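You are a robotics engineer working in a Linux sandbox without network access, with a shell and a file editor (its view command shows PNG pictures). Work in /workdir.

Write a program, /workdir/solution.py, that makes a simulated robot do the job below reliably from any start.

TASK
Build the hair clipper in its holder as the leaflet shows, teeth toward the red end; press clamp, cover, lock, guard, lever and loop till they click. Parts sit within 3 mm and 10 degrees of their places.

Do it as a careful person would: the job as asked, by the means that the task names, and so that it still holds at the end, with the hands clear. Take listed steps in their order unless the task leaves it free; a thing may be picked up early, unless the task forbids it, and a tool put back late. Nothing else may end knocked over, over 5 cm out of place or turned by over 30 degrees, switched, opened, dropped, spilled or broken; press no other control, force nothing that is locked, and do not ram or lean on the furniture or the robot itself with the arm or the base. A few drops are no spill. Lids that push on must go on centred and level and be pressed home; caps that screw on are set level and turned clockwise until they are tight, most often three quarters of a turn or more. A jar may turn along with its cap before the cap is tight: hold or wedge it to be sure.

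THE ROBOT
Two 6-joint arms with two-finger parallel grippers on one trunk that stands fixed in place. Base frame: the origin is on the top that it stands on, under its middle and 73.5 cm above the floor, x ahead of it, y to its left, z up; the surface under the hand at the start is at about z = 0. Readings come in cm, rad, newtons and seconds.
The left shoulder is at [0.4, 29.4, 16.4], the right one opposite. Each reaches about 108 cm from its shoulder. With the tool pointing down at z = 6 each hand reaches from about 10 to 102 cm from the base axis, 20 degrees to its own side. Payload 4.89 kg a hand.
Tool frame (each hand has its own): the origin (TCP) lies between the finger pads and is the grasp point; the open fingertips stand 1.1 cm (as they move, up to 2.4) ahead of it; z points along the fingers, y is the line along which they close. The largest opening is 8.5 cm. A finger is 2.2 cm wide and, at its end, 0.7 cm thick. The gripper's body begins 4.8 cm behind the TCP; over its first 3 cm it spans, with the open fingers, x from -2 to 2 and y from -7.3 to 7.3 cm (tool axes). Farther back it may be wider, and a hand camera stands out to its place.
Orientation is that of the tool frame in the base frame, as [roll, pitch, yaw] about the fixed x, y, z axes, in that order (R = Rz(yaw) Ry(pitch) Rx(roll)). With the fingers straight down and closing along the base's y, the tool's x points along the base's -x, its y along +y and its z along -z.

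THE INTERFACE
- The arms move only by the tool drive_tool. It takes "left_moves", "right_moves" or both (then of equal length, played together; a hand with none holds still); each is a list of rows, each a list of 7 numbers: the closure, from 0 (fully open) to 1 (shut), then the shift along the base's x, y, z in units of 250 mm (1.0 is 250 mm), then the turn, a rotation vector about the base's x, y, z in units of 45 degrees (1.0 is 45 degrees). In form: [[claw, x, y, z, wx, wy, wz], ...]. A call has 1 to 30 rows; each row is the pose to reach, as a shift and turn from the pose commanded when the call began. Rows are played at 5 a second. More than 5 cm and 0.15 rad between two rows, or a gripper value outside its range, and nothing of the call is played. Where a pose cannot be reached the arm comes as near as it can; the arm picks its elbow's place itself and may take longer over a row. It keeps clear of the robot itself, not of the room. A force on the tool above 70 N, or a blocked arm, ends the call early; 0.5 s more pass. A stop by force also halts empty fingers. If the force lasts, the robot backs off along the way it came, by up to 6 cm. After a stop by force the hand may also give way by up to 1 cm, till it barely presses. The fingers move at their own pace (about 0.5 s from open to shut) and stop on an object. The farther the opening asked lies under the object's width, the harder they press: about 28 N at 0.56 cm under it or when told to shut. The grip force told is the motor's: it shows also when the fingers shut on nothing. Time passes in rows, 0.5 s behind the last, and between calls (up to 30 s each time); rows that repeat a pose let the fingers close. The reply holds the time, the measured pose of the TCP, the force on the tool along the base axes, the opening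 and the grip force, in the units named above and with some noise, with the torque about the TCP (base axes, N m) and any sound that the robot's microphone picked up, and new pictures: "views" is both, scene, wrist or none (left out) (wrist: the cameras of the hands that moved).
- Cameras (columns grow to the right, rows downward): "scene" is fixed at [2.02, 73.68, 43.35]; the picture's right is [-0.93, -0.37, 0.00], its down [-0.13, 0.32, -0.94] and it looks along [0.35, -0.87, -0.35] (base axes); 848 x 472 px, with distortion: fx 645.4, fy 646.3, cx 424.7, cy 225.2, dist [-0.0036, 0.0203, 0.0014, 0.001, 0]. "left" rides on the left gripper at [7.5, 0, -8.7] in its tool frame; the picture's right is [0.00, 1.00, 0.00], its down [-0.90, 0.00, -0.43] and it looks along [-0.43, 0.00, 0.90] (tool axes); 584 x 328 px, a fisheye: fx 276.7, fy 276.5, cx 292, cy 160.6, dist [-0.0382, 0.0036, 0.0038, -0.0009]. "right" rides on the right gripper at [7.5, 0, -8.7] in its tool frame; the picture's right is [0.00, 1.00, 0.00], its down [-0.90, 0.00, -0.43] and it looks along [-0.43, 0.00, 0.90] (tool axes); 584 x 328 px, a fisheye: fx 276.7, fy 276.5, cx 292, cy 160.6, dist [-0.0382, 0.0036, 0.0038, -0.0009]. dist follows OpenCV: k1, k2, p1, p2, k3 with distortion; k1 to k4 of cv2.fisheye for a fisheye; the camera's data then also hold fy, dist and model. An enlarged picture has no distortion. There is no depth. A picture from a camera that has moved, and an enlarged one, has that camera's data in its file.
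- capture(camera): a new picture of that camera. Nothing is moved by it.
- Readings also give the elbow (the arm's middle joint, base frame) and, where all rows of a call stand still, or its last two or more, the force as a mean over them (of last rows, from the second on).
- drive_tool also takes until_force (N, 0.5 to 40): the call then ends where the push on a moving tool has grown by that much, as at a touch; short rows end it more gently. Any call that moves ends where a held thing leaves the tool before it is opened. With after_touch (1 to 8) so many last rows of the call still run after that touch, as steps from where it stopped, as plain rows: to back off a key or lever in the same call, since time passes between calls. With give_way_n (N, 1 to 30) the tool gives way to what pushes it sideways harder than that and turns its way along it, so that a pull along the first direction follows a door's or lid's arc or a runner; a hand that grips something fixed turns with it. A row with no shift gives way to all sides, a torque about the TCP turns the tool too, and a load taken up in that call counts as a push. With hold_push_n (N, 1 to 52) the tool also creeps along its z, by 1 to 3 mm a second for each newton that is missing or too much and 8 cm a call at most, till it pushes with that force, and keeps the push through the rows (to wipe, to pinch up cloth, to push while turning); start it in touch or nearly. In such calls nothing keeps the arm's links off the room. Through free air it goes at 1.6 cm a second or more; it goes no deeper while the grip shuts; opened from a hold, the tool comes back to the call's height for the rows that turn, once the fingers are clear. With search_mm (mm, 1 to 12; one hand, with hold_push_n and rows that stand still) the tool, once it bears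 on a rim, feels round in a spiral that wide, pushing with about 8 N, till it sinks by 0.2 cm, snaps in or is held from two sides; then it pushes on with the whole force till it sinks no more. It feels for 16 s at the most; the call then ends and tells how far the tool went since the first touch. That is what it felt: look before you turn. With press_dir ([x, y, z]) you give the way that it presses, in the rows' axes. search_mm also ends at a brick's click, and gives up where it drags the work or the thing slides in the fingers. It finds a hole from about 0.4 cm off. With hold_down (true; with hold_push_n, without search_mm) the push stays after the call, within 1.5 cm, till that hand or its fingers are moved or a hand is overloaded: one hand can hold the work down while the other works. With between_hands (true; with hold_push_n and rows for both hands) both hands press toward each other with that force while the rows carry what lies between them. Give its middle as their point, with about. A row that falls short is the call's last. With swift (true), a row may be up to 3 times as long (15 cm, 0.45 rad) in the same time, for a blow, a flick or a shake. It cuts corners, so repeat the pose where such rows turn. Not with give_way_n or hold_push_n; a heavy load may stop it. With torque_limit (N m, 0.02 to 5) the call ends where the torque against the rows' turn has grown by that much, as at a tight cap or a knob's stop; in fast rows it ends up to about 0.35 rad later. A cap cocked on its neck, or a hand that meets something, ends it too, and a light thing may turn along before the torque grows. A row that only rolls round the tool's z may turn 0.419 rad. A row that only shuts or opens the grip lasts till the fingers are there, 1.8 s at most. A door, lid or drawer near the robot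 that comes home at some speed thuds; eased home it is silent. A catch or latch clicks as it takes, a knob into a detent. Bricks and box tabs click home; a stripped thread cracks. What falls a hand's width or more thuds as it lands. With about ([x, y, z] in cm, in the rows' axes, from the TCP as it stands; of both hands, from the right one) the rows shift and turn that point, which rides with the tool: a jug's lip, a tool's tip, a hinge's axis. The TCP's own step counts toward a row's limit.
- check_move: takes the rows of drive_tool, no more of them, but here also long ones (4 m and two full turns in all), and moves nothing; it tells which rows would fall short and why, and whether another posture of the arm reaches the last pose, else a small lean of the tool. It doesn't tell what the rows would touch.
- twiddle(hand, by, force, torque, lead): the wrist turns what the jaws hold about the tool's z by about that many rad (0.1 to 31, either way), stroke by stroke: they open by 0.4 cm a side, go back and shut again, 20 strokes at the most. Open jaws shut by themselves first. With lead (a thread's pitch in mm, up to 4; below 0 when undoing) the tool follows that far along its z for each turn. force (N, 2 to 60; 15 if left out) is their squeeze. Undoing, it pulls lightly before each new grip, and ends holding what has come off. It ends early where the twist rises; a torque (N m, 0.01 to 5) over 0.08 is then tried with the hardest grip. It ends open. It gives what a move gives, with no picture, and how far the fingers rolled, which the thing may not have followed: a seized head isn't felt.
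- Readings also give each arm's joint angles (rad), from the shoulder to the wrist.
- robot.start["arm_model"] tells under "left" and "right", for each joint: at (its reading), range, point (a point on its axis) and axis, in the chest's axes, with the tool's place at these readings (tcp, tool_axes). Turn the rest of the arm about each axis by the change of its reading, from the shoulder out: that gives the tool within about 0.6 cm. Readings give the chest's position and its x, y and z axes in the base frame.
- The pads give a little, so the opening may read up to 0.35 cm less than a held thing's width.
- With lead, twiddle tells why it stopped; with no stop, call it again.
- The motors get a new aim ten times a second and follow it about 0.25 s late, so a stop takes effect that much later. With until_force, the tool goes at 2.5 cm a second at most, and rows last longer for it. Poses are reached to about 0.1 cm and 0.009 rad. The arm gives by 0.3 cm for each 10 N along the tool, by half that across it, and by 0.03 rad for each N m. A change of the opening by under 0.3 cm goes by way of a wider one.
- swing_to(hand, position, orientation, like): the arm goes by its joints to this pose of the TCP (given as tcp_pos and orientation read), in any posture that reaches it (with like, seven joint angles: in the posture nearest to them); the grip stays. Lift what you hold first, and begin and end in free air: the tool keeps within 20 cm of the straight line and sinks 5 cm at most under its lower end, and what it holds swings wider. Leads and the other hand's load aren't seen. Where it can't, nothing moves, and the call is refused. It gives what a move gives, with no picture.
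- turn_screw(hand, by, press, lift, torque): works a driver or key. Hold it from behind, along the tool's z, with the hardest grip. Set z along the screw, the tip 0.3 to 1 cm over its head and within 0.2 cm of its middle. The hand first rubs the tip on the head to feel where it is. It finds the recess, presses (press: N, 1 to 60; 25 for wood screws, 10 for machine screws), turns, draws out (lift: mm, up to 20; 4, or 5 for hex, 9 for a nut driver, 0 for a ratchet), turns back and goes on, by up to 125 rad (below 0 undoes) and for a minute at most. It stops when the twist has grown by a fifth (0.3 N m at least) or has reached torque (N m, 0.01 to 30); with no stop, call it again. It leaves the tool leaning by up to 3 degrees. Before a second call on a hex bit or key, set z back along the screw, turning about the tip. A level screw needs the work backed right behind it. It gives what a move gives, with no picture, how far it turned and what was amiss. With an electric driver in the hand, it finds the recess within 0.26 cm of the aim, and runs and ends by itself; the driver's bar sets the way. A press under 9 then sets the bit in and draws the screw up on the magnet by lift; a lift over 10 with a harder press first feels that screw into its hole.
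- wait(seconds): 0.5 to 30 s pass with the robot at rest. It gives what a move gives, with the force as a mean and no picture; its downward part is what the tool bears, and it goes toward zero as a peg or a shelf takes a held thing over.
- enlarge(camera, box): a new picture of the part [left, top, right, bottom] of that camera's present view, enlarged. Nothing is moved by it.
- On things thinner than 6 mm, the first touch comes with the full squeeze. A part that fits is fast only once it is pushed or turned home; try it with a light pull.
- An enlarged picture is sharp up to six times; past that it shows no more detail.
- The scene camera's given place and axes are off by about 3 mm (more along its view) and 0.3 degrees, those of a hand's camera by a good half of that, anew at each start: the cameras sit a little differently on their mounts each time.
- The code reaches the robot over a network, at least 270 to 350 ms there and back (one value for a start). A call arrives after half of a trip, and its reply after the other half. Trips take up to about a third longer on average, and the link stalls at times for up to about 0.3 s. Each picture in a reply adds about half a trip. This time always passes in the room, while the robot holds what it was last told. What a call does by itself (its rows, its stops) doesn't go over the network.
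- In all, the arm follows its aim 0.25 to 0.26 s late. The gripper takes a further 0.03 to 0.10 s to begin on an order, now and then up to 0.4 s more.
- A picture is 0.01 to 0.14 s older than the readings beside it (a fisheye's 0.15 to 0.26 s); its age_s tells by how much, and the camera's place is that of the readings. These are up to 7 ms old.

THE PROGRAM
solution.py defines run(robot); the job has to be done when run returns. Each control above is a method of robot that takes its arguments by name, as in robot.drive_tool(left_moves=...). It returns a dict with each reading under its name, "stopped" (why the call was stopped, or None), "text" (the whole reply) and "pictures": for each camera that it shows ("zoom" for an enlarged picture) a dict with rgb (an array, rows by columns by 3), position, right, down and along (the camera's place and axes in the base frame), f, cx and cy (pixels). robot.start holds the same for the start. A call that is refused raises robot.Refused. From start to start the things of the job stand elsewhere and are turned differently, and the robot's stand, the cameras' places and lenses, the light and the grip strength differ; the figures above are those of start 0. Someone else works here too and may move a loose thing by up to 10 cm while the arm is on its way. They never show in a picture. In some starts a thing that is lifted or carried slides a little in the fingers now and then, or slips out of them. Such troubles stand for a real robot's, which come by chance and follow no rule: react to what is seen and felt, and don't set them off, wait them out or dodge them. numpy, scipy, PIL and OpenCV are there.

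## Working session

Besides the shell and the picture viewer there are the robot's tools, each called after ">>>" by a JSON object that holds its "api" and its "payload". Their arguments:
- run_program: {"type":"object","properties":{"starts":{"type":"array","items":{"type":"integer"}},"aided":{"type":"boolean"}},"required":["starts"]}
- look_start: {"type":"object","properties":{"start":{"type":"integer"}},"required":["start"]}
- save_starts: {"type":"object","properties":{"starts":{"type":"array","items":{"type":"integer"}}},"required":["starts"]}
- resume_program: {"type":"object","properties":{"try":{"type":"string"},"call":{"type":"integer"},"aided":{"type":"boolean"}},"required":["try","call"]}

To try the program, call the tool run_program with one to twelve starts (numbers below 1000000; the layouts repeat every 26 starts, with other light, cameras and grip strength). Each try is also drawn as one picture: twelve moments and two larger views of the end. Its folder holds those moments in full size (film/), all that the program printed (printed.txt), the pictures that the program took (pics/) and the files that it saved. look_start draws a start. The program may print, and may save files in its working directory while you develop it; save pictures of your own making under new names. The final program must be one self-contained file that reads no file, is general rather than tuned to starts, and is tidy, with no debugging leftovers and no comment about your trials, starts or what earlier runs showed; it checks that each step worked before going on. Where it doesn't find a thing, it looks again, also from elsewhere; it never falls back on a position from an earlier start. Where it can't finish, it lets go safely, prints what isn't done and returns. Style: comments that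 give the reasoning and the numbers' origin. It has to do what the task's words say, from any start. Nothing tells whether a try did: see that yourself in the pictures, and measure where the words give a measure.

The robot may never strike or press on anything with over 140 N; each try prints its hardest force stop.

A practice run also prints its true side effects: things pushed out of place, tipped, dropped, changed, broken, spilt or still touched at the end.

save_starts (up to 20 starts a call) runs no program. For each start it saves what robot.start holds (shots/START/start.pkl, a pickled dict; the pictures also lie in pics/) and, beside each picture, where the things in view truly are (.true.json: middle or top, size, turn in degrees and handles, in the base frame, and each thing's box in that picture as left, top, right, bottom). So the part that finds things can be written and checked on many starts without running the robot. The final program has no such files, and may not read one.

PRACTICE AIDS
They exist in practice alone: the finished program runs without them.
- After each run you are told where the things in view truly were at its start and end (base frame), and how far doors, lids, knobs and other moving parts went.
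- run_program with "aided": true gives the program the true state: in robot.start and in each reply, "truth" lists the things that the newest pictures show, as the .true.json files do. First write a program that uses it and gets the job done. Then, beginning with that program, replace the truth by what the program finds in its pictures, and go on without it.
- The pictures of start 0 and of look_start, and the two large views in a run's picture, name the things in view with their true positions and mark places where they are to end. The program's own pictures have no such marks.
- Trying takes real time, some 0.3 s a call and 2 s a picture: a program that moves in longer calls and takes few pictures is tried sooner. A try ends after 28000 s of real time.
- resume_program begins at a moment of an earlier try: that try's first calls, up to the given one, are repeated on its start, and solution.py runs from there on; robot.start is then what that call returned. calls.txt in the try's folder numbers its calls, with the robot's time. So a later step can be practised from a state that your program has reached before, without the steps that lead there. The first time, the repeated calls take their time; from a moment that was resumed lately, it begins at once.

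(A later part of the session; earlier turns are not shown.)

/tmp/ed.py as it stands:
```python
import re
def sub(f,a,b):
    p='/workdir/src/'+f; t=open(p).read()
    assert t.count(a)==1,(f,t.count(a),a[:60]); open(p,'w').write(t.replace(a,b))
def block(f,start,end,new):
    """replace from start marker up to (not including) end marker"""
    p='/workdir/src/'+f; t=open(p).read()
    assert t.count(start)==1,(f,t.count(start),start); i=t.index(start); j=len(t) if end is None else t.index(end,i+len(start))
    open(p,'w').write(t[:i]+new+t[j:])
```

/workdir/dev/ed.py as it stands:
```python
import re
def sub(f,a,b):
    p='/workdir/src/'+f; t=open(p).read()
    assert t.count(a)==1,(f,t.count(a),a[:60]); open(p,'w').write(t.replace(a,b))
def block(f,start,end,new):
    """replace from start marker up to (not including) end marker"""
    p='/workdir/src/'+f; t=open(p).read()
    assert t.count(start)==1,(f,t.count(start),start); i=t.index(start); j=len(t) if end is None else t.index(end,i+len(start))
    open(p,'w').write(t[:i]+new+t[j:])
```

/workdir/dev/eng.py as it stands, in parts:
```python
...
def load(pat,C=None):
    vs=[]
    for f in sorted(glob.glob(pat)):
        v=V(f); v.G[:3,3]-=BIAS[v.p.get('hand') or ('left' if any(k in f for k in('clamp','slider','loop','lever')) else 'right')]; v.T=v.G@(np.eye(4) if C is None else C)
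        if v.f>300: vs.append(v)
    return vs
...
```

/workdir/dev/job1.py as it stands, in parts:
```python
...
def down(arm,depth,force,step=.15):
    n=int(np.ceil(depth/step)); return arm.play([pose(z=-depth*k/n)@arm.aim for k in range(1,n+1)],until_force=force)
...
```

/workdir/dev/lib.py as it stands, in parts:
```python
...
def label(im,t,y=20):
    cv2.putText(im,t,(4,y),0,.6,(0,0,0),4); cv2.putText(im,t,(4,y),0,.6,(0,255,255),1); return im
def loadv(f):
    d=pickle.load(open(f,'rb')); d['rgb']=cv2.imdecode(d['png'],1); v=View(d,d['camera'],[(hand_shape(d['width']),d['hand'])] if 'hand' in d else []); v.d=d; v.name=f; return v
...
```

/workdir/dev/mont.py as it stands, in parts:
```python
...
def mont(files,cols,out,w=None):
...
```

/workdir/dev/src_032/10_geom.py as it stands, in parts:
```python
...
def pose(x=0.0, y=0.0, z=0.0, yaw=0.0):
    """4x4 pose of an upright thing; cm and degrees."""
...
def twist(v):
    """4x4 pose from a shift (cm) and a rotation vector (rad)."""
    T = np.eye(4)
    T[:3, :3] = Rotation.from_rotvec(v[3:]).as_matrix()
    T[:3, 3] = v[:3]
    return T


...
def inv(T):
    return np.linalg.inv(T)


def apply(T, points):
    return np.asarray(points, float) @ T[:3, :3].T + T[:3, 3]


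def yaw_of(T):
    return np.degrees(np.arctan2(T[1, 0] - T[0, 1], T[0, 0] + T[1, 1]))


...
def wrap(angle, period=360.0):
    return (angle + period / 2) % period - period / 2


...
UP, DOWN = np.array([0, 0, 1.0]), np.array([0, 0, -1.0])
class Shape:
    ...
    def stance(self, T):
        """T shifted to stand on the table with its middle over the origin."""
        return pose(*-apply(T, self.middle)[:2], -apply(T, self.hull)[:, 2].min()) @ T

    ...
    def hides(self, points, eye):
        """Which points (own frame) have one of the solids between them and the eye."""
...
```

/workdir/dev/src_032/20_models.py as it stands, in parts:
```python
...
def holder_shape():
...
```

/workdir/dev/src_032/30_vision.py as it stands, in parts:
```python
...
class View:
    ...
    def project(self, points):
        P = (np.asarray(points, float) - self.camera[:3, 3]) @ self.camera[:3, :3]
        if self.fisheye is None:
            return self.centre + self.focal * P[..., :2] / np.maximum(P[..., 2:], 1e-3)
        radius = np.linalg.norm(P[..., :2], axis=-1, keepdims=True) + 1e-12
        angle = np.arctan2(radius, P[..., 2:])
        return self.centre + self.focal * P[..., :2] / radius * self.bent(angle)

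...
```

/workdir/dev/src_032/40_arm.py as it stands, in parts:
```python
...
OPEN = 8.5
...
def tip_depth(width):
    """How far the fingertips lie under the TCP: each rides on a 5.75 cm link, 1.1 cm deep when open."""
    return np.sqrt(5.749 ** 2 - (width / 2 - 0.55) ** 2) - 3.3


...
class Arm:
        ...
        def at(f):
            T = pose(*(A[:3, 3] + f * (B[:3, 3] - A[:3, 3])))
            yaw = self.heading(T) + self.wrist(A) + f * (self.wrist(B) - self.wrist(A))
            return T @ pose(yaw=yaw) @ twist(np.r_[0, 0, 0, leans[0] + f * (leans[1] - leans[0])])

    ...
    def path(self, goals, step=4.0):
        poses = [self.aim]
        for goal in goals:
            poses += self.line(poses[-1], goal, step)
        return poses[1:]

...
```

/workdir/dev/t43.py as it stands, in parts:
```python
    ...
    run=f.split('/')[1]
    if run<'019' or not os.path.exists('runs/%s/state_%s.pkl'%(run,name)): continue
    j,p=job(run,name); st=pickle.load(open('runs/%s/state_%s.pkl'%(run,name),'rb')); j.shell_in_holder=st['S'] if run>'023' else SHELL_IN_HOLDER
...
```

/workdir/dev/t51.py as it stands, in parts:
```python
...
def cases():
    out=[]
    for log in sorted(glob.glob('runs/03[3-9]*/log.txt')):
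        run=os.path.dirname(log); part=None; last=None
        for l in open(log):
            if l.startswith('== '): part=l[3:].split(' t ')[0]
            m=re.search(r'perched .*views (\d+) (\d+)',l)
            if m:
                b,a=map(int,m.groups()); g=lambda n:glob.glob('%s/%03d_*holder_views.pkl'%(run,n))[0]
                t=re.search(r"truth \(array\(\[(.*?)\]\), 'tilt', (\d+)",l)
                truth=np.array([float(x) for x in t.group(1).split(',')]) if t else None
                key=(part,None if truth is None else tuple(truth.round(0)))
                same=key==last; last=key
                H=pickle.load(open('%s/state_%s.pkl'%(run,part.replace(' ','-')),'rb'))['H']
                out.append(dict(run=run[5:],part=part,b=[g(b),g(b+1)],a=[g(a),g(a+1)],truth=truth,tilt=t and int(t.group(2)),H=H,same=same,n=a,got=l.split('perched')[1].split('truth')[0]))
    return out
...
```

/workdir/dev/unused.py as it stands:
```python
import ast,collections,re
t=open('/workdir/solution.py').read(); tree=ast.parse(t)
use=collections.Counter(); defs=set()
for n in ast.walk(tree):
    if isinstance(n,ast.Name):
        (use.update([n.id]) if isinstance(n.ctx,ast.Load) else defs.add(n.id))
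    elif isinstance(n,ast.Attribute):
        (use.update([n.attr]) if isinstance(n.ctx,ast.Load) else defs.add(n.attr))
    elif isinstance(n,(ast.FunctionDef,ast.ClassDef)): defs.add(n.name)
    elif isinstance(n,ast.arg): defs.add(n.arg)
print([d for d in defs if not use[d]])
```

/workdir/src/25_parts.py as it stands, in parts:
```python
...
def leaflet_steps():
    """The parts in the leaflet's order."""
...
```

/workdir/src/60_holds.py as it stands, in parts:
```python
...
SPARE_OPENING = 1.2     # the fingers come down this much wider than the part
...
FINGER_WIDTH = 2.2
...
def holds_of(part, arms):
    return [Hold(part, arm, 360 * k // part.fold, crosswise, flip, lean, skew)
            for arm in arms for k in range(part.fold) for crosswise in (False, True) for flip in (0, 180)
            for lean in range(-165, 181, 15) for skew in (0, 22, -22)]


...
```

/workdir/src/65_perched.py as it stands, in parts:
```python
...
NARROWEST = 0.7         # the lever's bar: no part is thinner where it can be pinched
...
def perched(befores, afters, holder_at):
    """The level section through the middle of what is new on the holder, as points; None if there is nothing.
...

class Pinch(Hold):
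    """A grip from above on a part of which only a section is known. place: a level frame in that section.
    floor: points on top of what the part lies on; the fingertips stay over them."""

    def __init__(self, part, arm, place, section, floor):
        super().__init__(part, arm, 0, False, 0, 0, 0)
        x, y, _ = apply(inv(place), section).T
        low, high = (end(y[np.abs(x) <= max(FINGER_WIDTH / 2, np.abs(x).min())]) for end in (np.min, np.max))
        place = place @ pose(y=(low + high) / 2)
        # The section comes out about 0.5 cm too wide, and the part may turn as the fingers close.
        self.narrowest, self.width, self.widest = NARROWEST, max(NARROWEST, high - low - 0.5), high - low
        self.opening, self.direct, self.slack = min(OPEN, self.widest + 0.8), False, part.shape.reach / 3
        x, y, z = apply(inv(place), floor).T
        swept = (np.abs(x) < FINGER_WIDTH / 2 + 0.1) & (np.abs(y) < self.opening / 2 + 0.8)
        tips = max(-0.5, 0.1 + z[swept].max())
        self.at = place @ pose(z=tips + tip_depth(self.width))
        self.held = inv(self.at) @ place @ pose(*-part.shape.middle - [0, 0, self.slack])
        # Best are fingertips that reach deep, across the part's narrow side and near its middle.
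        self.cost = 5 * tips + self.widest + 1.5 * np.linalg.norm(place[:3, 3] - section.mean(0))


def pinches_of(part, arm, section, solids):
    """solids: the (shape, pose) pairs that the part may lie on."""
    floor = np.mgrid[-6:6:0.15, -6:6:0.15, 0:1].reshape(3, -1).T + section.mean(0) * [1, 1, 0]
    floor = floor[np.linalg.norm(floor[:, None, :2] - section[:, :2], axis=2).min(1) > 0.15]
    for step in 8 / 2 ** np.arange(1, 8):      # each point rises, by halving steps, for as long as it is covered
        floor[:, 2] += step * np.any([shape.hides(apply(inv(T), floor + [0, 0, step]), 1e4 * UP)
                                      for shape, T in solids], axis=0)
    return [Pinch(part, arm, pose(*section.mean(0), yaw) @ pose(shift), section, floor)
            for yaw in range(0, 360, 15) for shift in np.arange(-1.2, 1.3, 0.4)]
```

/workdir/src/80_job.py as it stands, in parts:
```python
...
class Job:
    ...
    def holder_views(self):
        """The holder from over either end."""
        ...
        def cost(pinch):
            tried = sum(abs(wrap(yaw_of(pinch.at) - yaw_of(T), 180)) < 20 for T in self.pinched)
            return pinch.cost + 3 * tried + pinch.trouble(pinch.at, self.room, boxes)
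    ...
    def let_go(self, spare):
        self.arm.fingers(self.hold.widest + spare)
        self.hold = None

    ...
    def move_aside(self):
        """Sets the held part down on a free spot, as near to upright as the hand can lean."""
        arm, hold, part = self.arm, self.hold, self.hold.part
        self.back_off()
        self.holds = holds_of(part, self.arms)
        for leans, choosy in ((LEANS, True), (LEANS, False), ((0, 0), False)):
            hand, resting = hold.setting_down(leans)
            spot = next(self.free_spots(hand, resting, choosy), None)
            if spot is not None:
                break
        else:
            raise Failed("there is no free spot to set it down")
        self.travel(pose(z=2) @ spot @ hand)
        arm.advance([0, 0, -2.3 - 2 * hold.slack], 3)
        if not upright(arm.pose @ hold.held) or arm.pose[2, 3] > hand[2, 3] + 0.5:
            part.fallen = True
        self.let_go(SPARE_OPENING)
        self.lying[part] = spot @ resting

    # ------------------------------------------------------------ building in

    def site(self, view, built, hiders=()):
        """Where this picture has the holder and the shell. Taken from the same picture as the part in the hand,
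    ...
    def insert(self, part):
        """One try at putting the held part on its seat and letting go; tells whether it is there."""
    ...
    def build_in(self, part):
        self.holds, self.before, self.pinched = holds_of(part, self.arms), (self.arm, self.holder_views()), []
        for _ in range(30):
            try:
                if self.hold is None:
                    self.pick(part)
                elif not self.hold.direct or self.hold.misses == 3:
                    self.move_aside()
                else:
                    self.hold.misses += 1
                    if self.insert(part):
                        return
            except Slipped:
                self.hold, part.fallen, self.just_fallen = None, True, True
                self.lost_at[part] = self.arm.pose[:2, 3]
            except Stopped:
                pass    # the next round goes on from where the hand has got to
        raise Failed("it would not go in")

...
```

```bash
cd /workdir && python3 - <<'E'
import sys; sys.path.insert(0,'dev')
from ed import *
sub('80_job.py','''        self.let_go(SPARE_OPENING)
        self.lying[part] = spot @ resting
''','''        self.let_go(SPARE_OPENING)
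        if part.name == "loop" and part.fallen and hold.misses:
            # It looks the same either way up, so that it has not clicked is the only sign that it lies upside down.
            resting = part.shape.stance(resting @ twist([0, 0, 0, np.pi, 0, 0]))
        self.lying[part] = spot @ resting
''')
sub('80_job.py','''        self.holds, self.before, self.pinched = holds_of(part, self.arms), (self.arm, self.holder_views()), []
''','''        self.holds, self.pinched, self.just_fallen = holds_of(part, self.arms), [], False
        self.before = self.arm, self.holder_views()
''')
E
./mk hooks "D['resume']='/workdir/runs/033_start6/state_loop.pkl'" exp8; grep -n "^== " runs/033_start6/log.txt | tail -2; grep -n "^== " runs/033_start23/log.txt | tail -2
```

```text
123:== lever t 1126 call 503 cpu 145
146:== loop t 1314 call 587 cpu 157
248:== guard t 2694 call 1152 cpu 352
277:== lever t 2958 call 1270 cpu 390
```

>>> {"api": "resume_program", "payload": {"try": "033_start6", "call": 587, "aided": true}}

```text
start 6: the program ran to its end; ended at 1633 s after 149 calls; force stops 0; side effects: none; picture: runs/034_start6/film.png
truly, at the start (base frame, cm): open clipper shell middle [42.4, 36.3, 1.7], turned 94.0 degrees; switch slider middle [43.2, -9.1, 0.9], turned -29.0 degrees; circuit board middle [28.8, -21.4, 2.0], turned -84.0 degrees; battery pack middle [43.8, 4.9, 1.0], turned -169.0 degrees; clipper motor middle [35.0, 35.1, 0.9], turned -101.0 degrees; drive block middle [11.3, -3.4, 0.5], turned -2.0 degrees; gold comb plate middle [29.4, -27.1, 1.5], turned -84.0 degrees; steel comb plate middle [30.2, -33.8, 1.6], turned -84.0 degrees; motor clamp middle [21.2, -4.8, 0.8], turned 88.0 degrees; clipper cover middle [46.0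, -35.7, 1.0], turned -166.0 degrees; plate lock middle [36.4, -16.6, 0.5], turned -20.0 degrees; grey guard comb middle [18.6, -32.2, 0.9], turned -66.0 degrees; taper lever middle [21.9, 33.8, 0.6], turned -171.0 degrees; hanging loop middle [24.9, 8.0, 0.5], turned -12.0 degrees; clipper leaflet middle [59.2, 0.7, 13.3], turned -90.0 degrees; ribbed rest middle [29.5, -28.1, 0.7], turned -84.0 degrees
truly, at the end (base frame, cm): open clipper shell middle [34.3, 1.8, 4.7], turned -90.0 degrees; switch slider middle [35.0, 1.2, 4.3], turned -90.0 degrees; circuit board middle [35.0, 1.1, 5.0], turned -90.0 degrees; battery pack middle [35.0, 5.5, 4.4], turned -91.0 degrees; clipper motor middle [35.0, -2.2, 4.3], turned -90.0 degrees; gold comb plate middle [35.0, -6.3, 5.6], turned -90.0 degrees; steel comb plate middle [35.0, -6.4, 5.9], turned -92.0 degrees; motor clamp middle [35.0, -1.9, 4.8], turned -91.0 degrees; clipper cover middle [35.0, 2.4, 5.6], turned -90.0 degrees; plate lock middle [35.0, -5.2, 6.6], turned 90.0 degrees; grey guard comb middle [34.9, -7.9, 6.2], turned -91.0 degrees; taper lever middle [31.8, -1.2, 4.8], turned -90.0 degrees; hanging loop middle [35.0, 10.7, 4.7], turned -90.0 degrees
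14 all
```

```bash
cd /workdir && dev/pl 034_start6 150 | head -50
```

```text
== loop t 1314 call 587
 DROPPED from [-9. 0.2 6.7] t 1347 call 605
 perched None truth ([-16.2, -2.6, 0.5]), 'tilt', 180) views 001 006
 search at [32.4, 16.7, 0.5] err [ 0. -0.] -1 tilt 180 est 0
 recognise True q 0.74 at [32.4, 16.7, 0.5] err [0. 0.] -0 tilt 180 est 0
 grasp ('left', True, 0, 0) w 3.05
 moved aside [26.1 17.9 2.5] lean 0 t 1399 call 631
 recognise True q 0.75 at [26.1, 17.9, 0.5] err [0. 0.] -0 tilt 180 est 0
 grasp ('left', False, 0, 0) w 2.0
 lower False off [0.03 0.03 0.27] F [-0.5 0.4 -0.1] w 2.0
 in fingers False [ 0.03 -0. 0.04 0. -0.14 -0. ] q0 0.51 max 0.81 w 2.0
 moved aside [41. 18.2 2.6] lean 8 t 1463 call 665
 recognise True q 0.74 at [41.0, 18.0, 0.5] err [0. 0.] -1 tilt 180 est 180
 grasp ('left', False, 0, -120) w 2.0
 moved aside [39.8 25.8 3.9] lean 30 t 1507 call 682
 recognise True q 0.64 at [39.9, 28.1, 0.8] err [-0.1 0. ] 16 tilt 90 est 90
 grasp ('left', True, 180, 60) w 4.22 False False
 search at [39.9, 28.1, 0.8] err [-0.1 0.1] 16 tilt 90 est 90
 recognise True q 0.65 at [39.9, 28.1, 0.8] err [-0. 0.] 16 tilt 90 est 90
 grasp ('left', True, 158, 60) w 2.81
 moved aside [42.6 31.6 2.2] lean 60 t 1583 call 712
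 recognise True q 0.74 at [44.5, 33.0, 0.5] err [ 0. -0.] -0 tilt 0 est 0
 grasp ('left', False, 0, 0) w 1.96
 truth in seat [-0.04 0.04 0.05] yaw -0 tilt 0 [4.2, 5.1]
```

```bash
cd /workdir && ./mk hooks "D['seed']=5" exp8
```

```text
(no output)
```

>>> {"api": "run_program", "payload": {"starts": [1,9,14,19], "aided": true}}

```text
start 1: the program ran to its end; ended at 1059 s after 479 calls; force stops 0; side effects: none; picture: runs/035_start1/film.png
truly, at the start (base frame, cm): open clipper shell middle [22.8, 28.3, 1.7], turned 17.0 degrees; switch slider middle [14.9, -8.3, 0.9], turned 16.0 degrees; circuit board middle [38.0, -28.9, 2.0], turned -60.0 degrees; battery pack middle [33.7, 16.9, 1.0], turned 39.0 degrees; clipper motor middle [21.4, 0.7, 0.9], turned 101.0 degrees; drive block middle [54.8, -37.3, 0.5], turned -134.0 degrees; gold comb plate middle [40.9, -33.8, 1.5], turned -60.0 degrees; steel comb plate middle [44.3, -39.7, 1.6], turned -60.0 degrees; motor clamp middle [41.3, 18.3, 0.8], turned -119.0 degrees; clipper cover middle [45.1, -14.4, 1.0], turned 68.0 degrees; plate lock middle [13.3, -14.8, 0.5], turned 146.0 degrees; grey guard comb middle [23.6, -17.6, 0.9], turned 116.0 degrees; taper lever middle [25.2, 8.3, 0.6], turned -104.0 degrees; hanging loop middle [44.4, 7.1, 0.5], turned 47.0 degrees; clipper leaflet middle [60.9, -9.5, 13.3], turned -90.0 degrees; ribbed rest middle [41.4, -34.7, 0.7], turned -60.0 degrees
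truly, at the end (base frame, cm): open clipper shell middle [34.3, -8.3, 4.7], turned -91.0 degrees; switch slider middle [35.0, -8.9, 4.3], turned 89.0 degrees; circuit board middle [35.0, -8.9, 5.0], turned -89.0 degrees; battery pack middle [35.0, -4.7, 4.4], turned -90.0 degrees; clipper motor middle [34.9, -12.2, 4.3], turned -91.0 degrees; drive block middle [54.8, -37.3, 0.5], turned -134.0 degrees; gold comb plate middle [40.9, -33.9, 1.5], turned -60.0 degrees; steel comb plate middle [44.3, -39.8, 1.6], turned -60.0 degrees; motor clamp middle [35.0, -12.0, 4.8], turned 89.0 degrees; clipper cover middle [33.2, -7.8, 5.8], turned -85.0 degrees; plate lock middle [13.3, -14.8, 0.5], turned 146.0 degrees; grey guard comb middle [23.6, -17.6, 0.9], turned 116.0 degrees; taper lever middle [25.2, 8.3, 0.6], turned -104.0 degrees; hanging loop middle [44.4, 7.1, 0.5], turned 47.0 degrees; ribbed rest middle [41.4, -34.9, 0.7], turned -60.0 degrees; clipper leaflet middle [60.9, -9.5, 13.3], turned -90.0 degrees
6 , None, out, keepdims, initial, where)
ValueError: zero-size array to reduction operation maximum which has no identity

start 9: the program ran to its end; ended at 669 s after 302 calls; force stops 0; side effects: none; picture: runs/035_start9/film.png
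truly, at the start (base frame, cm): open clipper shell middle [40.0, 27.7, 1.7], turned 131.0 degrees; switch slider middle [28.6, 22.6, 0.9], turned 116.0 degrees; circuit board middle [34.1, -15.6, 2.0], turned -95.0 degrees; battery pack middle [20.3, 0.3, 1.0], turned 39.0 degrees; clipper motor middle [23.6, 33.1, 0.9], turned 136.0 degrees; drive block middle [22.1, -34.3, 0.5], turned -75.0 degrees; gold comb plate middle [33.6, -21.3, 1.5], turned -95.0 degrees; steel comb plate middle [33.0, -28.1, 1.6], turned -95.0 degrees; motor clamp middle [18.2, 30.5, 0.8], turned -64.0 degrees; clipper cover middle [44.6, -30.4, 1.0], turned -138.0 degrees; plate lock middle [22.0, -7.7, 0.5], turned -98.0 degrees; grey guard comb middle [14.8, -27.5, 0.9], turned 69.0 degrees; taper lever middle [43.1, 1.0, 0.6], turned 106.0 degrees; hanging loop middle [45.9, 7.0, 0.5], turned 159.0 degrees; clipper leaflet middle [60.4, 3.2, 13.3], turned -87.0 degrees; ribbed rest middle [33.5, -22.3, 0.7], turned -95.0 degrees
truly, at the end (base frame, cm): open clipper shell middle [34.2, 1.7, 4.7], turned -90.0 degrees; circuit board middle [34.9, 1.0, 5.0], turned -91.0 degrees; battery pack middle [34.9, 5.4, 4.4], turned -90.0 degrees; clipper motor middle [34.9, -2.2, 4.3], turned -90.0 degrees; drive block middle [22.1, -34.3, 0.5], turned -75.0 degrees; gold comb plate middle [33.6, -21.3, 1.5], turned -95.0 degrees; steel comb plate middle [33.0, -28.1, 1.6], turned -95.0 degrees; motor clamp middle [34.9, -2.0, 4.8], turned 90.0 degrees; clipper cover middle [24.9, -4.7, 1.0], turned -80.0 degrees; plate lock middle [16.0, -9.4, 0.5], turned -100.0 degrees; grey guard comb middle [14.8, -27.5, 0.9], turned 69.0 degrees; taper lever middle [43.1, 1.0, 0.6], turned 106.0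 degrees; hanging loop middle [45.9, 7.0, 0.5], turned 159.0 degrees
6 , 2.0]
Stopped: it is nowhere to be seen. Not built in: cover, block, gold plate, steel plate, lock, guard, lever, loop

start 14: the program ran to its end; ended at 923 s after 399 calls; force stops 0; side effects: none; picture: runs/035_start14/film.png
truly, at the start (base frame, cm): open clipper shell middle [28.8, 20.7, 1.7], turned 2.0 degrees; switch slider middle [28.9, -17.7, 0.9], turned 72.0 degrees; circuit board middle [18.8, -8.1, 2.0], turned -107.0 degrees; battery pack middle [39.0, 7.1, 1.0], turned 69.0 degrees; clipper motor middle [9.6, 28.5, 0.9], turned -99.0 degrees; drive block middle [37.9, -5.8, 0.5], turned -68.0 degrees; gold comb plate middle [17.0, -13.6, 1.5], turned -107.0 degrees; steel comb plate middle [15.0, -20.1, 1.6], turned -107.0 degrees; motor clamp middle [21.4, 44.2, 0.8], turned -23.0 degrees; clipper cover middle [38.3, -34.6, 1.0], turned -121.0 degrees; plate lock middle [24.2, -28.1, 0.5], turned 161.0 degrees; grey guard comb middle [10.0, 7.9, 0.9], turned 38.0 degrees; taper lever middle [17.0, 7.5, 0.6], turned 88.0 degrees; hanging loop middle [21.4, 28.7, 0.5], turned 175.0 degrees; clipper leaflet middle [53.3, 0.4, 13.3], turned -89.0 degrees
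truly, at the end (base frame, cm): open clipper shell middle [29.2, 1.7, 4.7], turned -89.0 degrees; switch slider middle [30.0, 1.0, 4.3], turned 0.0 degrees; circuit board middle [30.0, 1.0, 5.0], turned -89.0 degrees; battery pack middle [29.9, 5.3, 4.4], turned -90.0 degrees; clipper motor middle [30.0, -2.3, 4.3], turned -89.0 degrees; drive block middle [37.9, -5.8, 0.5], turned -68.0 degrees; gold comb plate middle [17.0, -13.6, 1.5], turned -107.0 degrees; steel comb plate middle [15.0, -20.1, 1.6], turned -107.0 degrees; motor clamp middle [30.0, -2.0, 4.8], turned 91.0 degrees; clipper cover middle [30.4, 1.9, 6.0], turned -92.0 degrees; plate lock middle [24.2, -28.1, 0.5], turned 161.0 degrees; grey guard comb middle [10.0, 7.9, 0.9], turned 38.0 degrees; taper lever middle [17.0, 7.5, 0.6], turned 88.0 degrees; hanging loop middle [21.4, 28.7, 0.5], turned 175.0 degrees; ribbed rest middle [16.7, -14.5, 0.7], turned -107.0 degrees; clipper leaflet middle [53.3, 0.4, 13.3], turned -89.0 degrees
6 , None, out, keepdims, initial, where)
ValueError: zero-size array to reduction operation maximum which has no identity

start 19: the program ran to its end; ended at 604 s after 195 calls; force stops 0; side effects: none; picture: runs/035_start19/film.png
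truly, at the start (base frame, cm): open clipper shell middle [36.6, 24.0, 1.7], turned -73.0 degrees; switch slider middle [41.1, 4.5, 0.9], turned 164.0 degrees; circuit board middle [23.7, -14.6, 2.0], turned -101.0 degrees; battery pack middle [12.1, 28.8, 1.0], turned -93.0 degrees; clipper motor middle [25.3, 18.8, 0.9], turned -79.0 degrees; drive block middle [24.4, -5.7, 0.5], turned 8.0 degrees; gold comb plate middle [22.7, -20.2, 1.5], turned -101.0 degrees; steel comb plate middle [21.4, -26.9, 1.6], turned -101.0 degrees; motor clamp middle [46.6, 5.1, 0.8], turned -166.0 degrees; clipper cover middle [50.4, -28.7, 1.0], turned -152.0 degrees; plate lock middle [7.2, -10.4, 0.5], turned -171.0 degrees; grey guard comb middle [30.2, -41.1, 0.9], turned 100.0 degrees; taper lever middle [21.0, 12.3, 0.6], turned 27.0 degrees; hanging loop middle [19.8, 20.0, 0.5], turned -171.0 degrees; clipper leaflet middle [59.7, 0.4, 13.3], turned -89.0 degrees
truly, at the end (base frame, cm): open clipper shell middle [34.3, 1.7, 4.7], turned -90.0 degrees; switch slider middle [35.0, 0.6, 4.0], turned -4.0 degrees; circuit board middle [23.7, -14.6, 2.0], turned -101.0 degrees; battery pack middle [12.1, 28.8, 1.0], turned -93.0 degrees; clipper motor middle [25.3, 18.8, 0.9], turned -79.0 degrees; drive block middle [24.4, -5.7, 0.5], turned 8.0 degrees; gold comb plate middle [22.7, -20.2, 1.5], turned -101.0 degrees; steel comb plate middle [21.4, -26.9, 1.6], turned -101.0 degrees; motor clamp middle [46.6, 5.1, 0.8], turned -166.0 degrees; clipper cover middle [50.4, -28.7, 1.0], turned -152.0 degrees; plate lock middle [7.2, -10.4, 0.5], turned -171.0 degrees; grey guard comb middle [30.2, -41.1, 0.9], turned 100.0 degrees; taper lever middle [21.0, 12.3, 0.6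], turned 27.0 degrees; hanging loop middle [19.8, 20.0, 0.5], turned -171.0 degrees
1 en. Not built in: slider, board, motor, battery, clamp, cover, block, gold plate, steel plate, lock, guard, lever, loop
```

```bash
cd /workdir; for s in 1 9 14 19; do echo "#### $s"; dev/pl 035_start$s 150 | head -48; done
```

```text
#### 1
== board t 282 call 103
 DROPPED from [-4.6 -1.1 8.5] t 322 call 125
 perched ([-4.4, -0.8, 4.5]), 391) truth ([-4.5, -0.7, 4.7]), 'tilt', 22) views 033 038
 pinch True yaw 30 span 3.3 w 1.56 tips 4.60 short 0.19 cost 3.6 call 136
 [356 137] stopped in row 6 (right hand): the held thing left the tool [-0.2, -0.6, -0.6] 0.0
 STOPPED at [34.2 -5.2 15. ] goals [[34.1, -5.2, 14.9]] a part slipped out of the right hand
 perched ([-3.6, 1.3, 4.5]), 476) truth ([-3.6, 1.3, 5. ]), 'tilt', 11) views 033 040
 pinch True yaw -0 span 3.8 w 3.19 tips 4.04 short -0.01 cost 1.3 call 146
 moved aside [44. -3. 2.4] lean 0 t 400 call 151
 recognise True q 0.72 at [44.2, -2.8, 0.6] err [-0. -0.] -0 tilt 0 est 0
 grasp ('right', False, 0, 0) w 2.29
 truth in seat [-0.08 -0. 0.01] yaw 0 tilt 3 [4.4, 5.6]
== motor t 448 call 186
 DROPPED from [7.2 1.3 8.5] t 490 call 206
 perched None truth ([22.5, -1.8, 0.9]), 'tilt', 180) views 047 052
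 search at [33.2, -32.0, 0.9] err [-0.1 0. ] 0 tilt 180 est 0
 recognise True q 0.78 at [33.2, -32.0, 0.9] err [-0. -0.] -1 tilt 180 est 0
 grasp ('right', False, 0, 0) w 2.28
 truth in seat [-0.05 -0.04 0.03] yaw -0 tilt 180 [3.4, 5.2]
== battery t 554 call 239
 DROPPED from [-4.7 -0.4 7.6] t 591 call 258
 perched ([-4.9, 0.1, 4.8]), 742) truth ([-4.9, 0.2, 4.6]), 'tilt', 14) views 060 065
 pinch True yaw -0 span 3.3 w 3.24 tips 4.60 short 0.19 cost 2.2 call 271
 moved aside [44.1 -0.1 4. ] lean 0 t 638 call 276
 recognise True q 0.86 at [44.1, 0.0, 1.0] err [-0. 0.] -0 tilt 0 est 0
 grasp ('right', False, 0, 0) w 2.58
 truth in seat [-0.02 0.01 0.07] yaw 1 tilt 0 [3.4, 5.3]
== clamp t 698 call 317
 DROPPED from [0.4 1.2 8.5] t 746 call 341
 perched None truth ([0.8, 7.4, 0.8]), 'tilt', 180) views 072 077
 search at [42.4, -10.3, 0.8] err [-0. -0.] 0 tilt 180 est 180
 recognise True q 0.75 at [42.4, -10.3, 0.8] err [-0.1 -0. ] 0 tilt 180 est 180
 grasp ('left', False, 22, 180) w 3.37
 moved aside [39.8 13. 2.6] lean 60 t 870 call 380
 recognise True q 0.82 at [37.1, 11.3, 0.8] err [-0. 0.] -1 tilt 180 est 180
 grasp ('left', False, 0, 150) w 3.15
 moved aside [30.5 16.2 2.2] lean 60 t 913 call 402
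 recognise True q 0.84 at [29.7, 15.6, 0.6] err [ 0.1 -0. ] 0 tilt 90 est 90
 grasp ('left', False, 0, 60) w 3.17
 moved aside [24.6 16.3 2.1] lean 60 t 956 call 423
 recognise True q 0.86 at [23.0, 15.0, 0.8] err [-0. -0.1] -0 tilt 0 est 0
 grasp ('left', False, 0, 0) w 3.15
 truth in seat [-0.02 -0.02 0. ] yaw 180 tilt 0 [4.0, 5.6]
== cover t 1008 call 453
 DROPPED from [-0.8 -0.5 7.6] t 1050 call 475
 perched ([-1.5, -1.5, 5.4]), 2524) truth ([-1.7, -1.8, 5.8]), 'tilt', 33) views 101 106
 truth in seat [ 0.11 -1.86 0.23] yaw 6 tilt 33 [3.2, 8.5]
Traceback (most recent call last):
#### 9
== cover t 557 call 262
 DROPPED from [ 3.2 -1.5 8.5] t 594 call 280
 perched None truth ([ 5.2, -10.1, 1. ]), 'tilt', 180) views 067 072
 truth in seat [ 7.05 -10.05 -4.57] yaw 10 tilt 180 [0.0, 2.0]
Stopped: it is nowhere to be seen. Not built in: cover, block, gold plate, steel plate, lock, guard, lever, loop
#### 14
== battery t 476 call 193
 DROPPED from [-1.4 0.6 8.5] t 516 call 213
 perched ([-4.4, -0.1, 4.9]), 736) truth ([-4.3, -0. , 5. ]), 'tilt', 16) views 062 067
 pinch True yaw 0 span 3.5 w 2.60 tips 4.60 short 0.01 cost 2.3 call 222
 moved aside [20. -0.1 3.6] lean 0 t 559 call 227
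 recognise True q 0.82 at [20.0, 0.3, 1.0] err [-0. -0.] -0 tilt 0 est 0
 grasp ('right', False, 0, 0) w 2.6
 truth in seat [ 0.03 -0.02 0.07] yaw -1 tilt 0 [3.4, 5.3]
== clamp t 609 call 257
 DROPPED from [-2.9 -1.4 8.5] t 705 call 295
 perched None truth ([-4.1, -7.8, 0.6]), 'tilt', 90) views 074 082
 search at [22.2, 4.6, 0.6] err [-0.1 -0.1] -15 tilt 90 est 90
 recognise True q 0.7 at [22.2, 4.6, 0.6] err [-0.1 -0. ] -15 tilt 90 est 90
 grasp ('right', False, 180, 90) w 3.18
 moved aside [14.6 -1. 2.1] lean 60 t 760 call 319
 recognise True q 0.65 at [13.9, -3.2, 0.6] err [-0. -0.] -0 tilt 90 est 90
 recognise True q 0.79 at [13.9, -3.2, 0.6] err [0. 0.1] -0 tilt 90 est 90
 grasp ('left', False, 180, 60) w 3.16
 moved aside [ 18.8 -28.9 2.1] lean 60 t 822 call 344
 recognise True q 0.85 at [17.0, -29.9, 0.8] err [-0. -0.] 0 tilt 0 est 0
 grasp ('left', False, 180, 0) w 3.16
 truth in seat [-0.06 -0.01 0. ] yaw -180 tilt 0 [4.0, 5.6]
== cover t 875 call 375
 DROPPED from [-0.8 0.2 8.2] t 914 call 395
 perched ([-1.1, 0.5, 5.1]), 2524) truth ([-1.4, 0.4, 6. ]), 'tilt', 10) views 096 101
 truth in seat [0.35 0.44 0.43] yaw -3 tilt 10 [4.6, 7.4]
Traceback (most recent call last):
 File "solution.py", line 1999, in jrun
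 try: _run(self)
 ~~~~^^^^^^
 File "solution.py", line 1886, in run
 self.build_in(part)
 ~~~~~~~~~~~~~^^^^^^
 File "solution.py", line 1960, in build_in
 try: return _build_in(self,part)
 ~~~~~~~~~^^^^^^^^^^^
 File "solution.py", line 1867, in build_in
 self.pick(part)
 ~~~~~~~~~^^^^^^
 File "solution.py", line 1572, in pick
 if self.just_fallen and self.take_off_holder(part):
 ~~~~~~~~~~~~~~~~~~~~^^^^^^
 File "solution.py", line 1607, in take_off_holder
 pinch = min(pinches_of(part, arm, section, solids), key=cost)
 ~~~~~~~~~~^^^^^^^^^^^^^^^^^^^^^^^^^^^^
 File "solution.py", line 1354, in pinches_of
 return [Pinch(part, arm, pose(*section.mean(0), yaw) @ pose(shift), section, floor)
 ~~~~~^^^^^^^^^^^^^^^^^^^^^^^^^^^^^^^^^^^^^^^^^^^^^^^^^^^^^^^^^^^^^^^^^^^^^^
#### 19
== slider t 202 call 60
 DROPPED from [-1. -0.5 5.4] t 236 call 77
 perched ([-0.8, 0.2, 4.3]), 152) truth ([-0.7, 0.2, 4.2]), 'tilt', 104) views 026 031
 pinch False yaw -0 span 1.8 w 2.59 tips 4.60 short 0.26 cost 4.8 call 88
 perched ([-0.4, 0.2, 4.3]), 160) truth ([-0.2, 0.3, 4.2]), 'tilt', 91) views 026 033
 pinch False yaw 30 span 1.9 w 2.68 tips 4.60 short 0.27 cost 4.8 call 98
 perched ([-0.5, 0.2, 4.3]), 152) truth ([-0.3, 0.2, 4.2]), 'tilt', 91) views 026 035
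 pinch False yaw -30 span 2.1 w 2.86 tips 4.60 short 0.13 cost 5.7 call 110
 perched ([-0.4, 0.2, 4.1]), 157) truth ([-0.3, 0.2, 4.2]), 'tilt', 90) views 026 037
 pinch False yaw 60 span 2.1 w 3.02 tips 5.04 short -0.00 cost 6.9 call 121
 perched ([-0.5, 0.1, 4.3]), 147) truth ([-0.3, 0.1, 4.1]), 'tilt', 90) views 026 039
 pinch False yaw 90 span 2.2 w 3.06 tips 5.04 short -0.07 cost 6.3 call 132
 perched ([-0.6, 0.2, 4.3]), 146) truth ([-0.4, 0.1, 4. ]), 'tilt', 90) views 026 041
 pinch False yaw -60 span 2.1 w 2.86 tips 4.60 short 0.10 cost 5.1 call 143
 perched ([-0.3, 0.1, 4.3]), 139) truth ([-0.1, -0. , 4. ]), 'tilt', 90) views 026 043
 pinch False yaw -0 span 1.7 w 2.46 tips 4.60 short -0.02 cost 4.0 call 156
 perched ([-0.3, 0. , 4.3]), 145) truth ([-0.1, -0. , 4. ]), 'tilt', 90) views 026 045
 pinch False yaw -30 span 1.7 w 2.47 tips 4.60 short 0.00 cost 5.3 call 172
 perched ([-0.3, 0.1, 4.1]), 144) truth ([-0.1, -0. , 4. ]), 'tilt', 90) views 026 047
 truth in seat [ 0.47 -0. -0.29] yaw 86 tilt 90 [3.4, 4.6]
Stopped: it is nowhere to be seen. Not built in: slider, board, motor, battery, clamp, cover, block, gold plate, steel plate, lock, guard, lever, loop
```

```bash
cd /workdir && python3 - <<'E'
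import sys; sys.path.insert(0,'dev')
from ed import *
block('65_perched.py','class Pinch(Hold):',None,'''class Pinch(Hold):
    """A grip from above on a part of which only a section is known. place: a level frame in that section.
    spare: how much wider the fingers come down. floor: points on top of what the part lies on; the fingertips
    stay over them."""

    def __init__(self, part, arm, place, spare, section, floor):
        super().__init__(part, arm, 0, False, 0, 0, 0)
        x, y, _ = apply(inv(place), section).T
        low, high = (end(y[np.abs(x) <= max(FINGER_WIDTH / 2, np.abs(x).min())]) for end in (np.min, np.max))
        place = place @ pose(y=(low + high) / 2)
        # The section comes out about 0.5 cm too wide, and the part may turn as the fingers close.
        self.narrowest, self.width, self.widest = NARROWEST, np.clip(high - low - 0.5, NARROWEST, OPEN), high - low
        self.opening, self.direct, self.slack = self.widest + spare, False, min(1, part.shape.reach / 3)
        x, y, z = apply(inv(place), floor).T
        swept = (np.abs(x) < FINGER_WIDTH / 2 + 0.05) & (np.abs(y) < self.opening / 2 + 0.75)
        tips = np.max(z[swept] + 0.1, initial=-0.5)
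        self.at = place @ pose(z=tips + tip_depth(self.width))
        self.held = inv(self.at) @ place @ pose(*-part.shape.middle - [0, 0, self.slack])
        # Best are fingertips that reach deep and with room to spare, across the narrow side and near the middle.
        self.cost = 5 * tips - spare + self.widest + 1.5 * np.linalg.norm(place[:3, 3] - section.mean(0))


def pinches_of(part, arm, section, solids):
    """solids: the (shape, pose) pairs that the part may lie on."""
    floor = np.mgrid[-6:6:0.15, -6:6:0.15, 0:1].reshape(3, -1).T + section.mean(0) * [1, 1, 0]
    # The fingers stop at the part, so what lies over 0.45 cm (28 points) within its outline is not in their way.
    floor = floor[(np.linalg.norm(floor[:, None, :2] - section[:, :2], axis=2) < 0.45).sum(1) < 26]
    for step in 8 / 2 ** np.arange(1, 8):      # each point rises, by halving steps, for as long as it is covered
        floor[:, 2] += step * np.any([shape.hides(apply(inv(T), floor + [0, 0, step]), 1e4 * UP)
                                      for shape, T in solids], axis=0)
    pinches = [Pinch(part, arm, pose(*section.mean(0), yaw) @ pose(shift), spare, section, floor)
               for yaw in range(0, 360, 15) for shift in np.arange(-1.2, 1.3, 0.3) for spare in (0.1, 0.8)]
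    return [pinch for pinch in pinches if pinch.opening < OPEN]


''')
sub('80_job.py','''        pinch = min(pinches_of(part, arm, section, solids), key=cost)
        if cost(pinch) == np.inf:
''','''        pinch = min(pinches_of(part, arm, section, solids), key=cost, default=None)
        if pinch is None or cost(pinch) == np.inf:
''')
E
sed -i "s#runs/03\[3-9\]\*/log.txt#runs/03[35]*/log.txt#" dev/t51.py
cat > dev/t54.py <<'E'
from t51 import *
parts=leaflet_steps(); names=[p.name for p in parts]; holder=holder_shape()
class A: name='left'
seen=set(); ims=[]
for c in cases():
    key=(c['run'],c['part'],tuple(c['truth'].round(0)))
    if key in seen or not (np.abs(c['truth'][:2])<(12.5,5.5)).all(): continue
    seen.add(key)
    b,a=[loadv(f) for f in c['b']],[loadv(f) for f in c['a']]
    s=perched(b,a,c['H'])
    if s is None: continue
    k=names.index(c['part']); t0=time.time()
    S=pickle.load(open('runs/%s/state_%s.pkl'%(c['run'],c['part'].replace(' ','-')),'rb'))['S']
    P=pinches_of(parts[k],A,s,[(holder,c['H'])]+[(p.shape,c['H']@S@p.seat) for p in parts[:k]]); P.sort(key=lambda p:p.cost)
    out=[]
    for p in P:
        y=wrap(yaw_of(p.at)-yaw_of(c['H']),180)
        if all(abs(wrap(y-o[0],180))>20 for o in out) and len(out)<3: out.append((round(y),round(p.widest,1),round(p.opening-p.widest,1),round(p.at[2,3]-tip_depth(p.width),2)))
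    print(c['run'],c['part'],c['n'],c['truth'],'z %.1f'%s[0,2],str(out).replace('np.float64',''),'%.1fs'%(time.time()-t0))
    p=P[0]; v=a[0]; im=v.rgb[...,::-1].copy()
    for sd in (1,-1):
        q=v.project(apply(p.at,[(x,sd*(p.opening/2+y),-tip_depth(p.width)) for x,y in((-1.1,0),(1.1,0),(1.1,.7),(-1.1,.7))])); cv2.polylines(im,[np.int32(q*16)],True,(0,255,0),1,cv2.LINE_AA,4)
    ims.append(label(cv2.resize(cv2.getRectSubPix(im,(130,130),tuple(map(float,v.project(s.mean(0))))),(200,200)),'%s %d'%(c['run'][9:],c['n'])))
mont(ims,7,'v/a.png')
E
python3 dev/t54.py
```

```text
033_start13 lock 92 [5.  0.3 6.7] z 6.6 [(-90, (1.8), (0.8), (6.41)), (60, (2.8), (0.8), (6.41)), (-60, (3.1), (0.8), (6.41))] 0.9s
033_start13 lever 118 [ 1.2 -1.   7.1] z 7.1 [(15, (1.4), (0.8), (6.59)), (-15, (2.3), (0.8), (6.59)), (45, (2.7), (0.8), (6.59))] 1.2s
033_start13 lever 120 [1.4 0.1 7.1] z 7.1 [(0, (1.4), (0.8), (6.59)), (30, (1.9), (0.8), (6.59)), (-30, (2.0), (0.8), (6.59))] 1.0s
033_start16 lock 95 [ 6.8 -0.1  6.7] z 6.5 [(-90, (1.6), (0.8), (6.41)), (0, (3.6), (0.8), (6.04)), (-60, (2.5), (0.8), (6.41))] 0.8s
033_start20 motor 50 [2.9 0.1 4.9] z 4.8 [(0, (3.3), (0.8), (4.6)), (-30, (3.8), (0.8), (4.6)), (30, (3.4), (0.8), (4.97))] 1.1s
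033_start20 battery 62 [-4.5 -0.4  5.7] z 5.6 [(60, (3.3), (0.8), (5.09)), (30, (3.8), (0.8), (5.09)), (90, (4.3), (0.8), (5.09))] 1.0s
033_start20 clamp 77 [6.  1.1 5.2] z 5.1 [(-45, (2.1), (0.1), (4.66)), (45, (3.4), (0.8), (4.64)), (-75, (2.6), (0.1), (4.66))] 1.3s
033_start23 slider 31 [-4.1 -0.6  4.3] z 4.1 [(90, (1.7), (0.1), (3.59)), (60, (1.7), (0.1), (4.22)), (0, (1.5), (0.8), (4.6))] 0.8s
033_start23 lever 327 [ 7.9 -1.1  7.6] z 7.7 [(30, (1.4), (0.8), (7.19)), (60, (2.0), (0.8), (7.19)), (0, (2.9), (0.8), (7.19))] 1.0s
033_start23 lever 329 [7.1 0.1 7.6] z 7.4 [(45, (1.5), (0.8), (7.16)), (75, (2.3), (0.8), (7.16)), (15, (2.8), (0.8), (7.16))] 1.7s
033_start23 lever 331 [5.4 0.8 7.7] z 7.7 [(75, (1.5), (0.8), (7.19)), (-75, (2.3), (0.8), (7.19)), (45, (2.9), (0.8), (7.19))] 1.8s
033_start23 lever 333 [3.9 0.5 7.1] z 7.1 [(-75, (1.4), (0.8), (7.04)), (-45, (1.8), (0.8), (6.59)), (0, (4.0), (0.8), (6.59))] 1.7s
033_start23 lever 335 [3.3 0.3 7.1] z 7.4 [(-15, (2.7), (0.8), (6.89)), (-45, (2.8), (0.8), (7.04)), (-75, (3.3), (0.8), (7.04))] 1.3s
033_start23 lever 341 [ 3.2 -1.4  7.1] z 7.5 [(30, (2.3), (0.8), (7.04)), (60, (3.2), (0.8), (7.04)), (0, (3.2), (0.8), (7.04))] 1.2s
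033_start4 slider 31 [-6.6 -0.6  4. ] z 4.1 [(90, (1.5), (0.8), (4.6)), (-60, (1.7), (0.8), (4.6)), (60, (1.8), (0.8), (4.6))] 0.8s
033_start4 slider 33 [-6.2 -0.6  4. ] z 4.2 [(75, (1.6), (0.8), (3.97)), (-75, (1.7), (0.8), (4.6)), (45, (1.9), (0.8), (4.6))] 1.0s
033_start6 lock 96 [ 5.9 -0.6  7. ] z 6.8 [(90, (2.3), (0.8), (6.35)), (-60, (2.8), (0.8), (6.35)), (60, (3.2), (0.8), (6.35))] 1.7s
033_start6 lever 130 [ 4.5 -1.2  6.7] z 6.5 [(60, (2.1), (0.8), (6.35)), (-75, (1.6), (0.8), (7.04)), (15, (4.2), (0.8), (6.35))] 1.2s
035_start1 board 38 [-4.5 -0.7  4.7] z 4.5 [(90, (3.6), (0.8), (4.23)), (30, (3.3), (0.8), (4.6)), (0, (3.5), (0.8), (4.6))] 0.8s
035_start1 board 40 [-3.6  1.3  5. ] z 4.5 [(0, (3.8), (0.8), (4.04)), (-60, (3.6), (0.8), (4.6)), (75, (3.4), (0.1), (4.23))] 0.7s
035_start1 battery 65 [-4.9  0.2  4.6] z 4.8 [(0, (3.3), (0.8), (4.6)), (30, (4.6), (0.8), (4.6)), (-45, (4.6), (0.8), (4.6))] 1.5s
035_start1 cover 106 [-1.7 -1.8  5.8] z 5.4 [(0, (5.0), (0.8), (5.04)), (30, (6.0), (0.8), (5.29)), (-30, (7.1), (0.8), (5.48))] 2.7s
035_start14 battery 67 [-4.3 -0.   5. ] z 4.8 [(0, (3.5), (0.8), (4.6)), (30, (4.4), (0.8), (4.6)), (-30, (4.5), (0.8), (4.66))] 1.7s
035_start14 cover 101 [-1.4  0.4  6. ] z 5.1 [(0, (4.7), (0.8), (4.66)), (-30, (6.2), (0.8), (4.66)), (30, (6.4), (0.8), (4.66))] 2.7s
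035_start19 slider 31 [-0.7  0.2  4.2] z 4.2 [(0, (1.8), (0.1), (3.91)), (30, (1.8), (0.8), (4.6)), (60, (2.0), (0.8), (5.04))] 1.1s
035_start19 slider 33 [-0.2  0.3  4.2] z 4.2 [(0, (2.0), (0.8), (4.6)), (30, (1.9), (0.8), (4.6)), (-30, (2.2), (0.8), (4.6))] 0.8s
```

View /workdir/v/a.png

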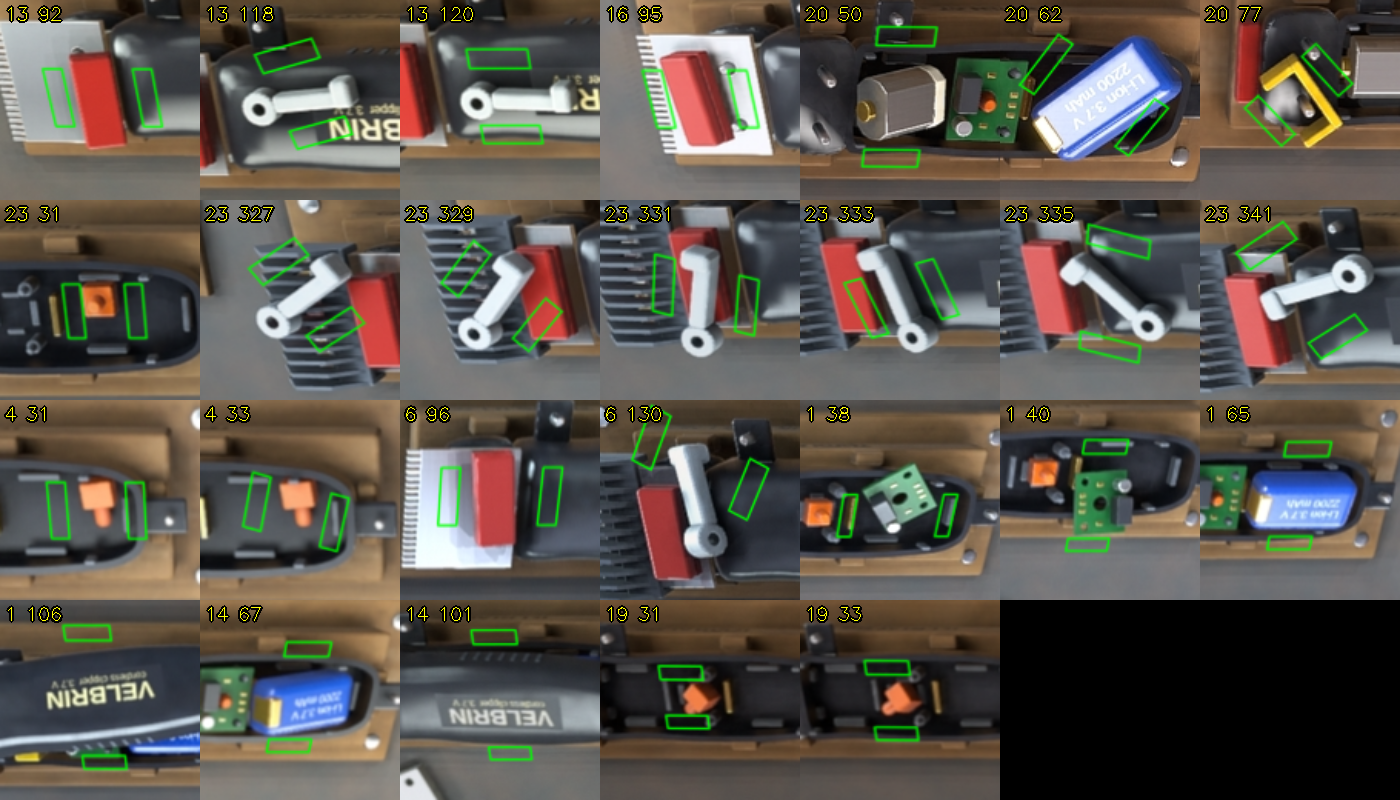

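```bash
cd /workdir && ./mk && python3 dev/unused.py; awk 'length>120{print FILENAME": "FNR}' solution.py; cp solution.py dev/clean_036.py; rm -rf dev/src_036; cp -r src dev/src_036
```

```text
['_']
```

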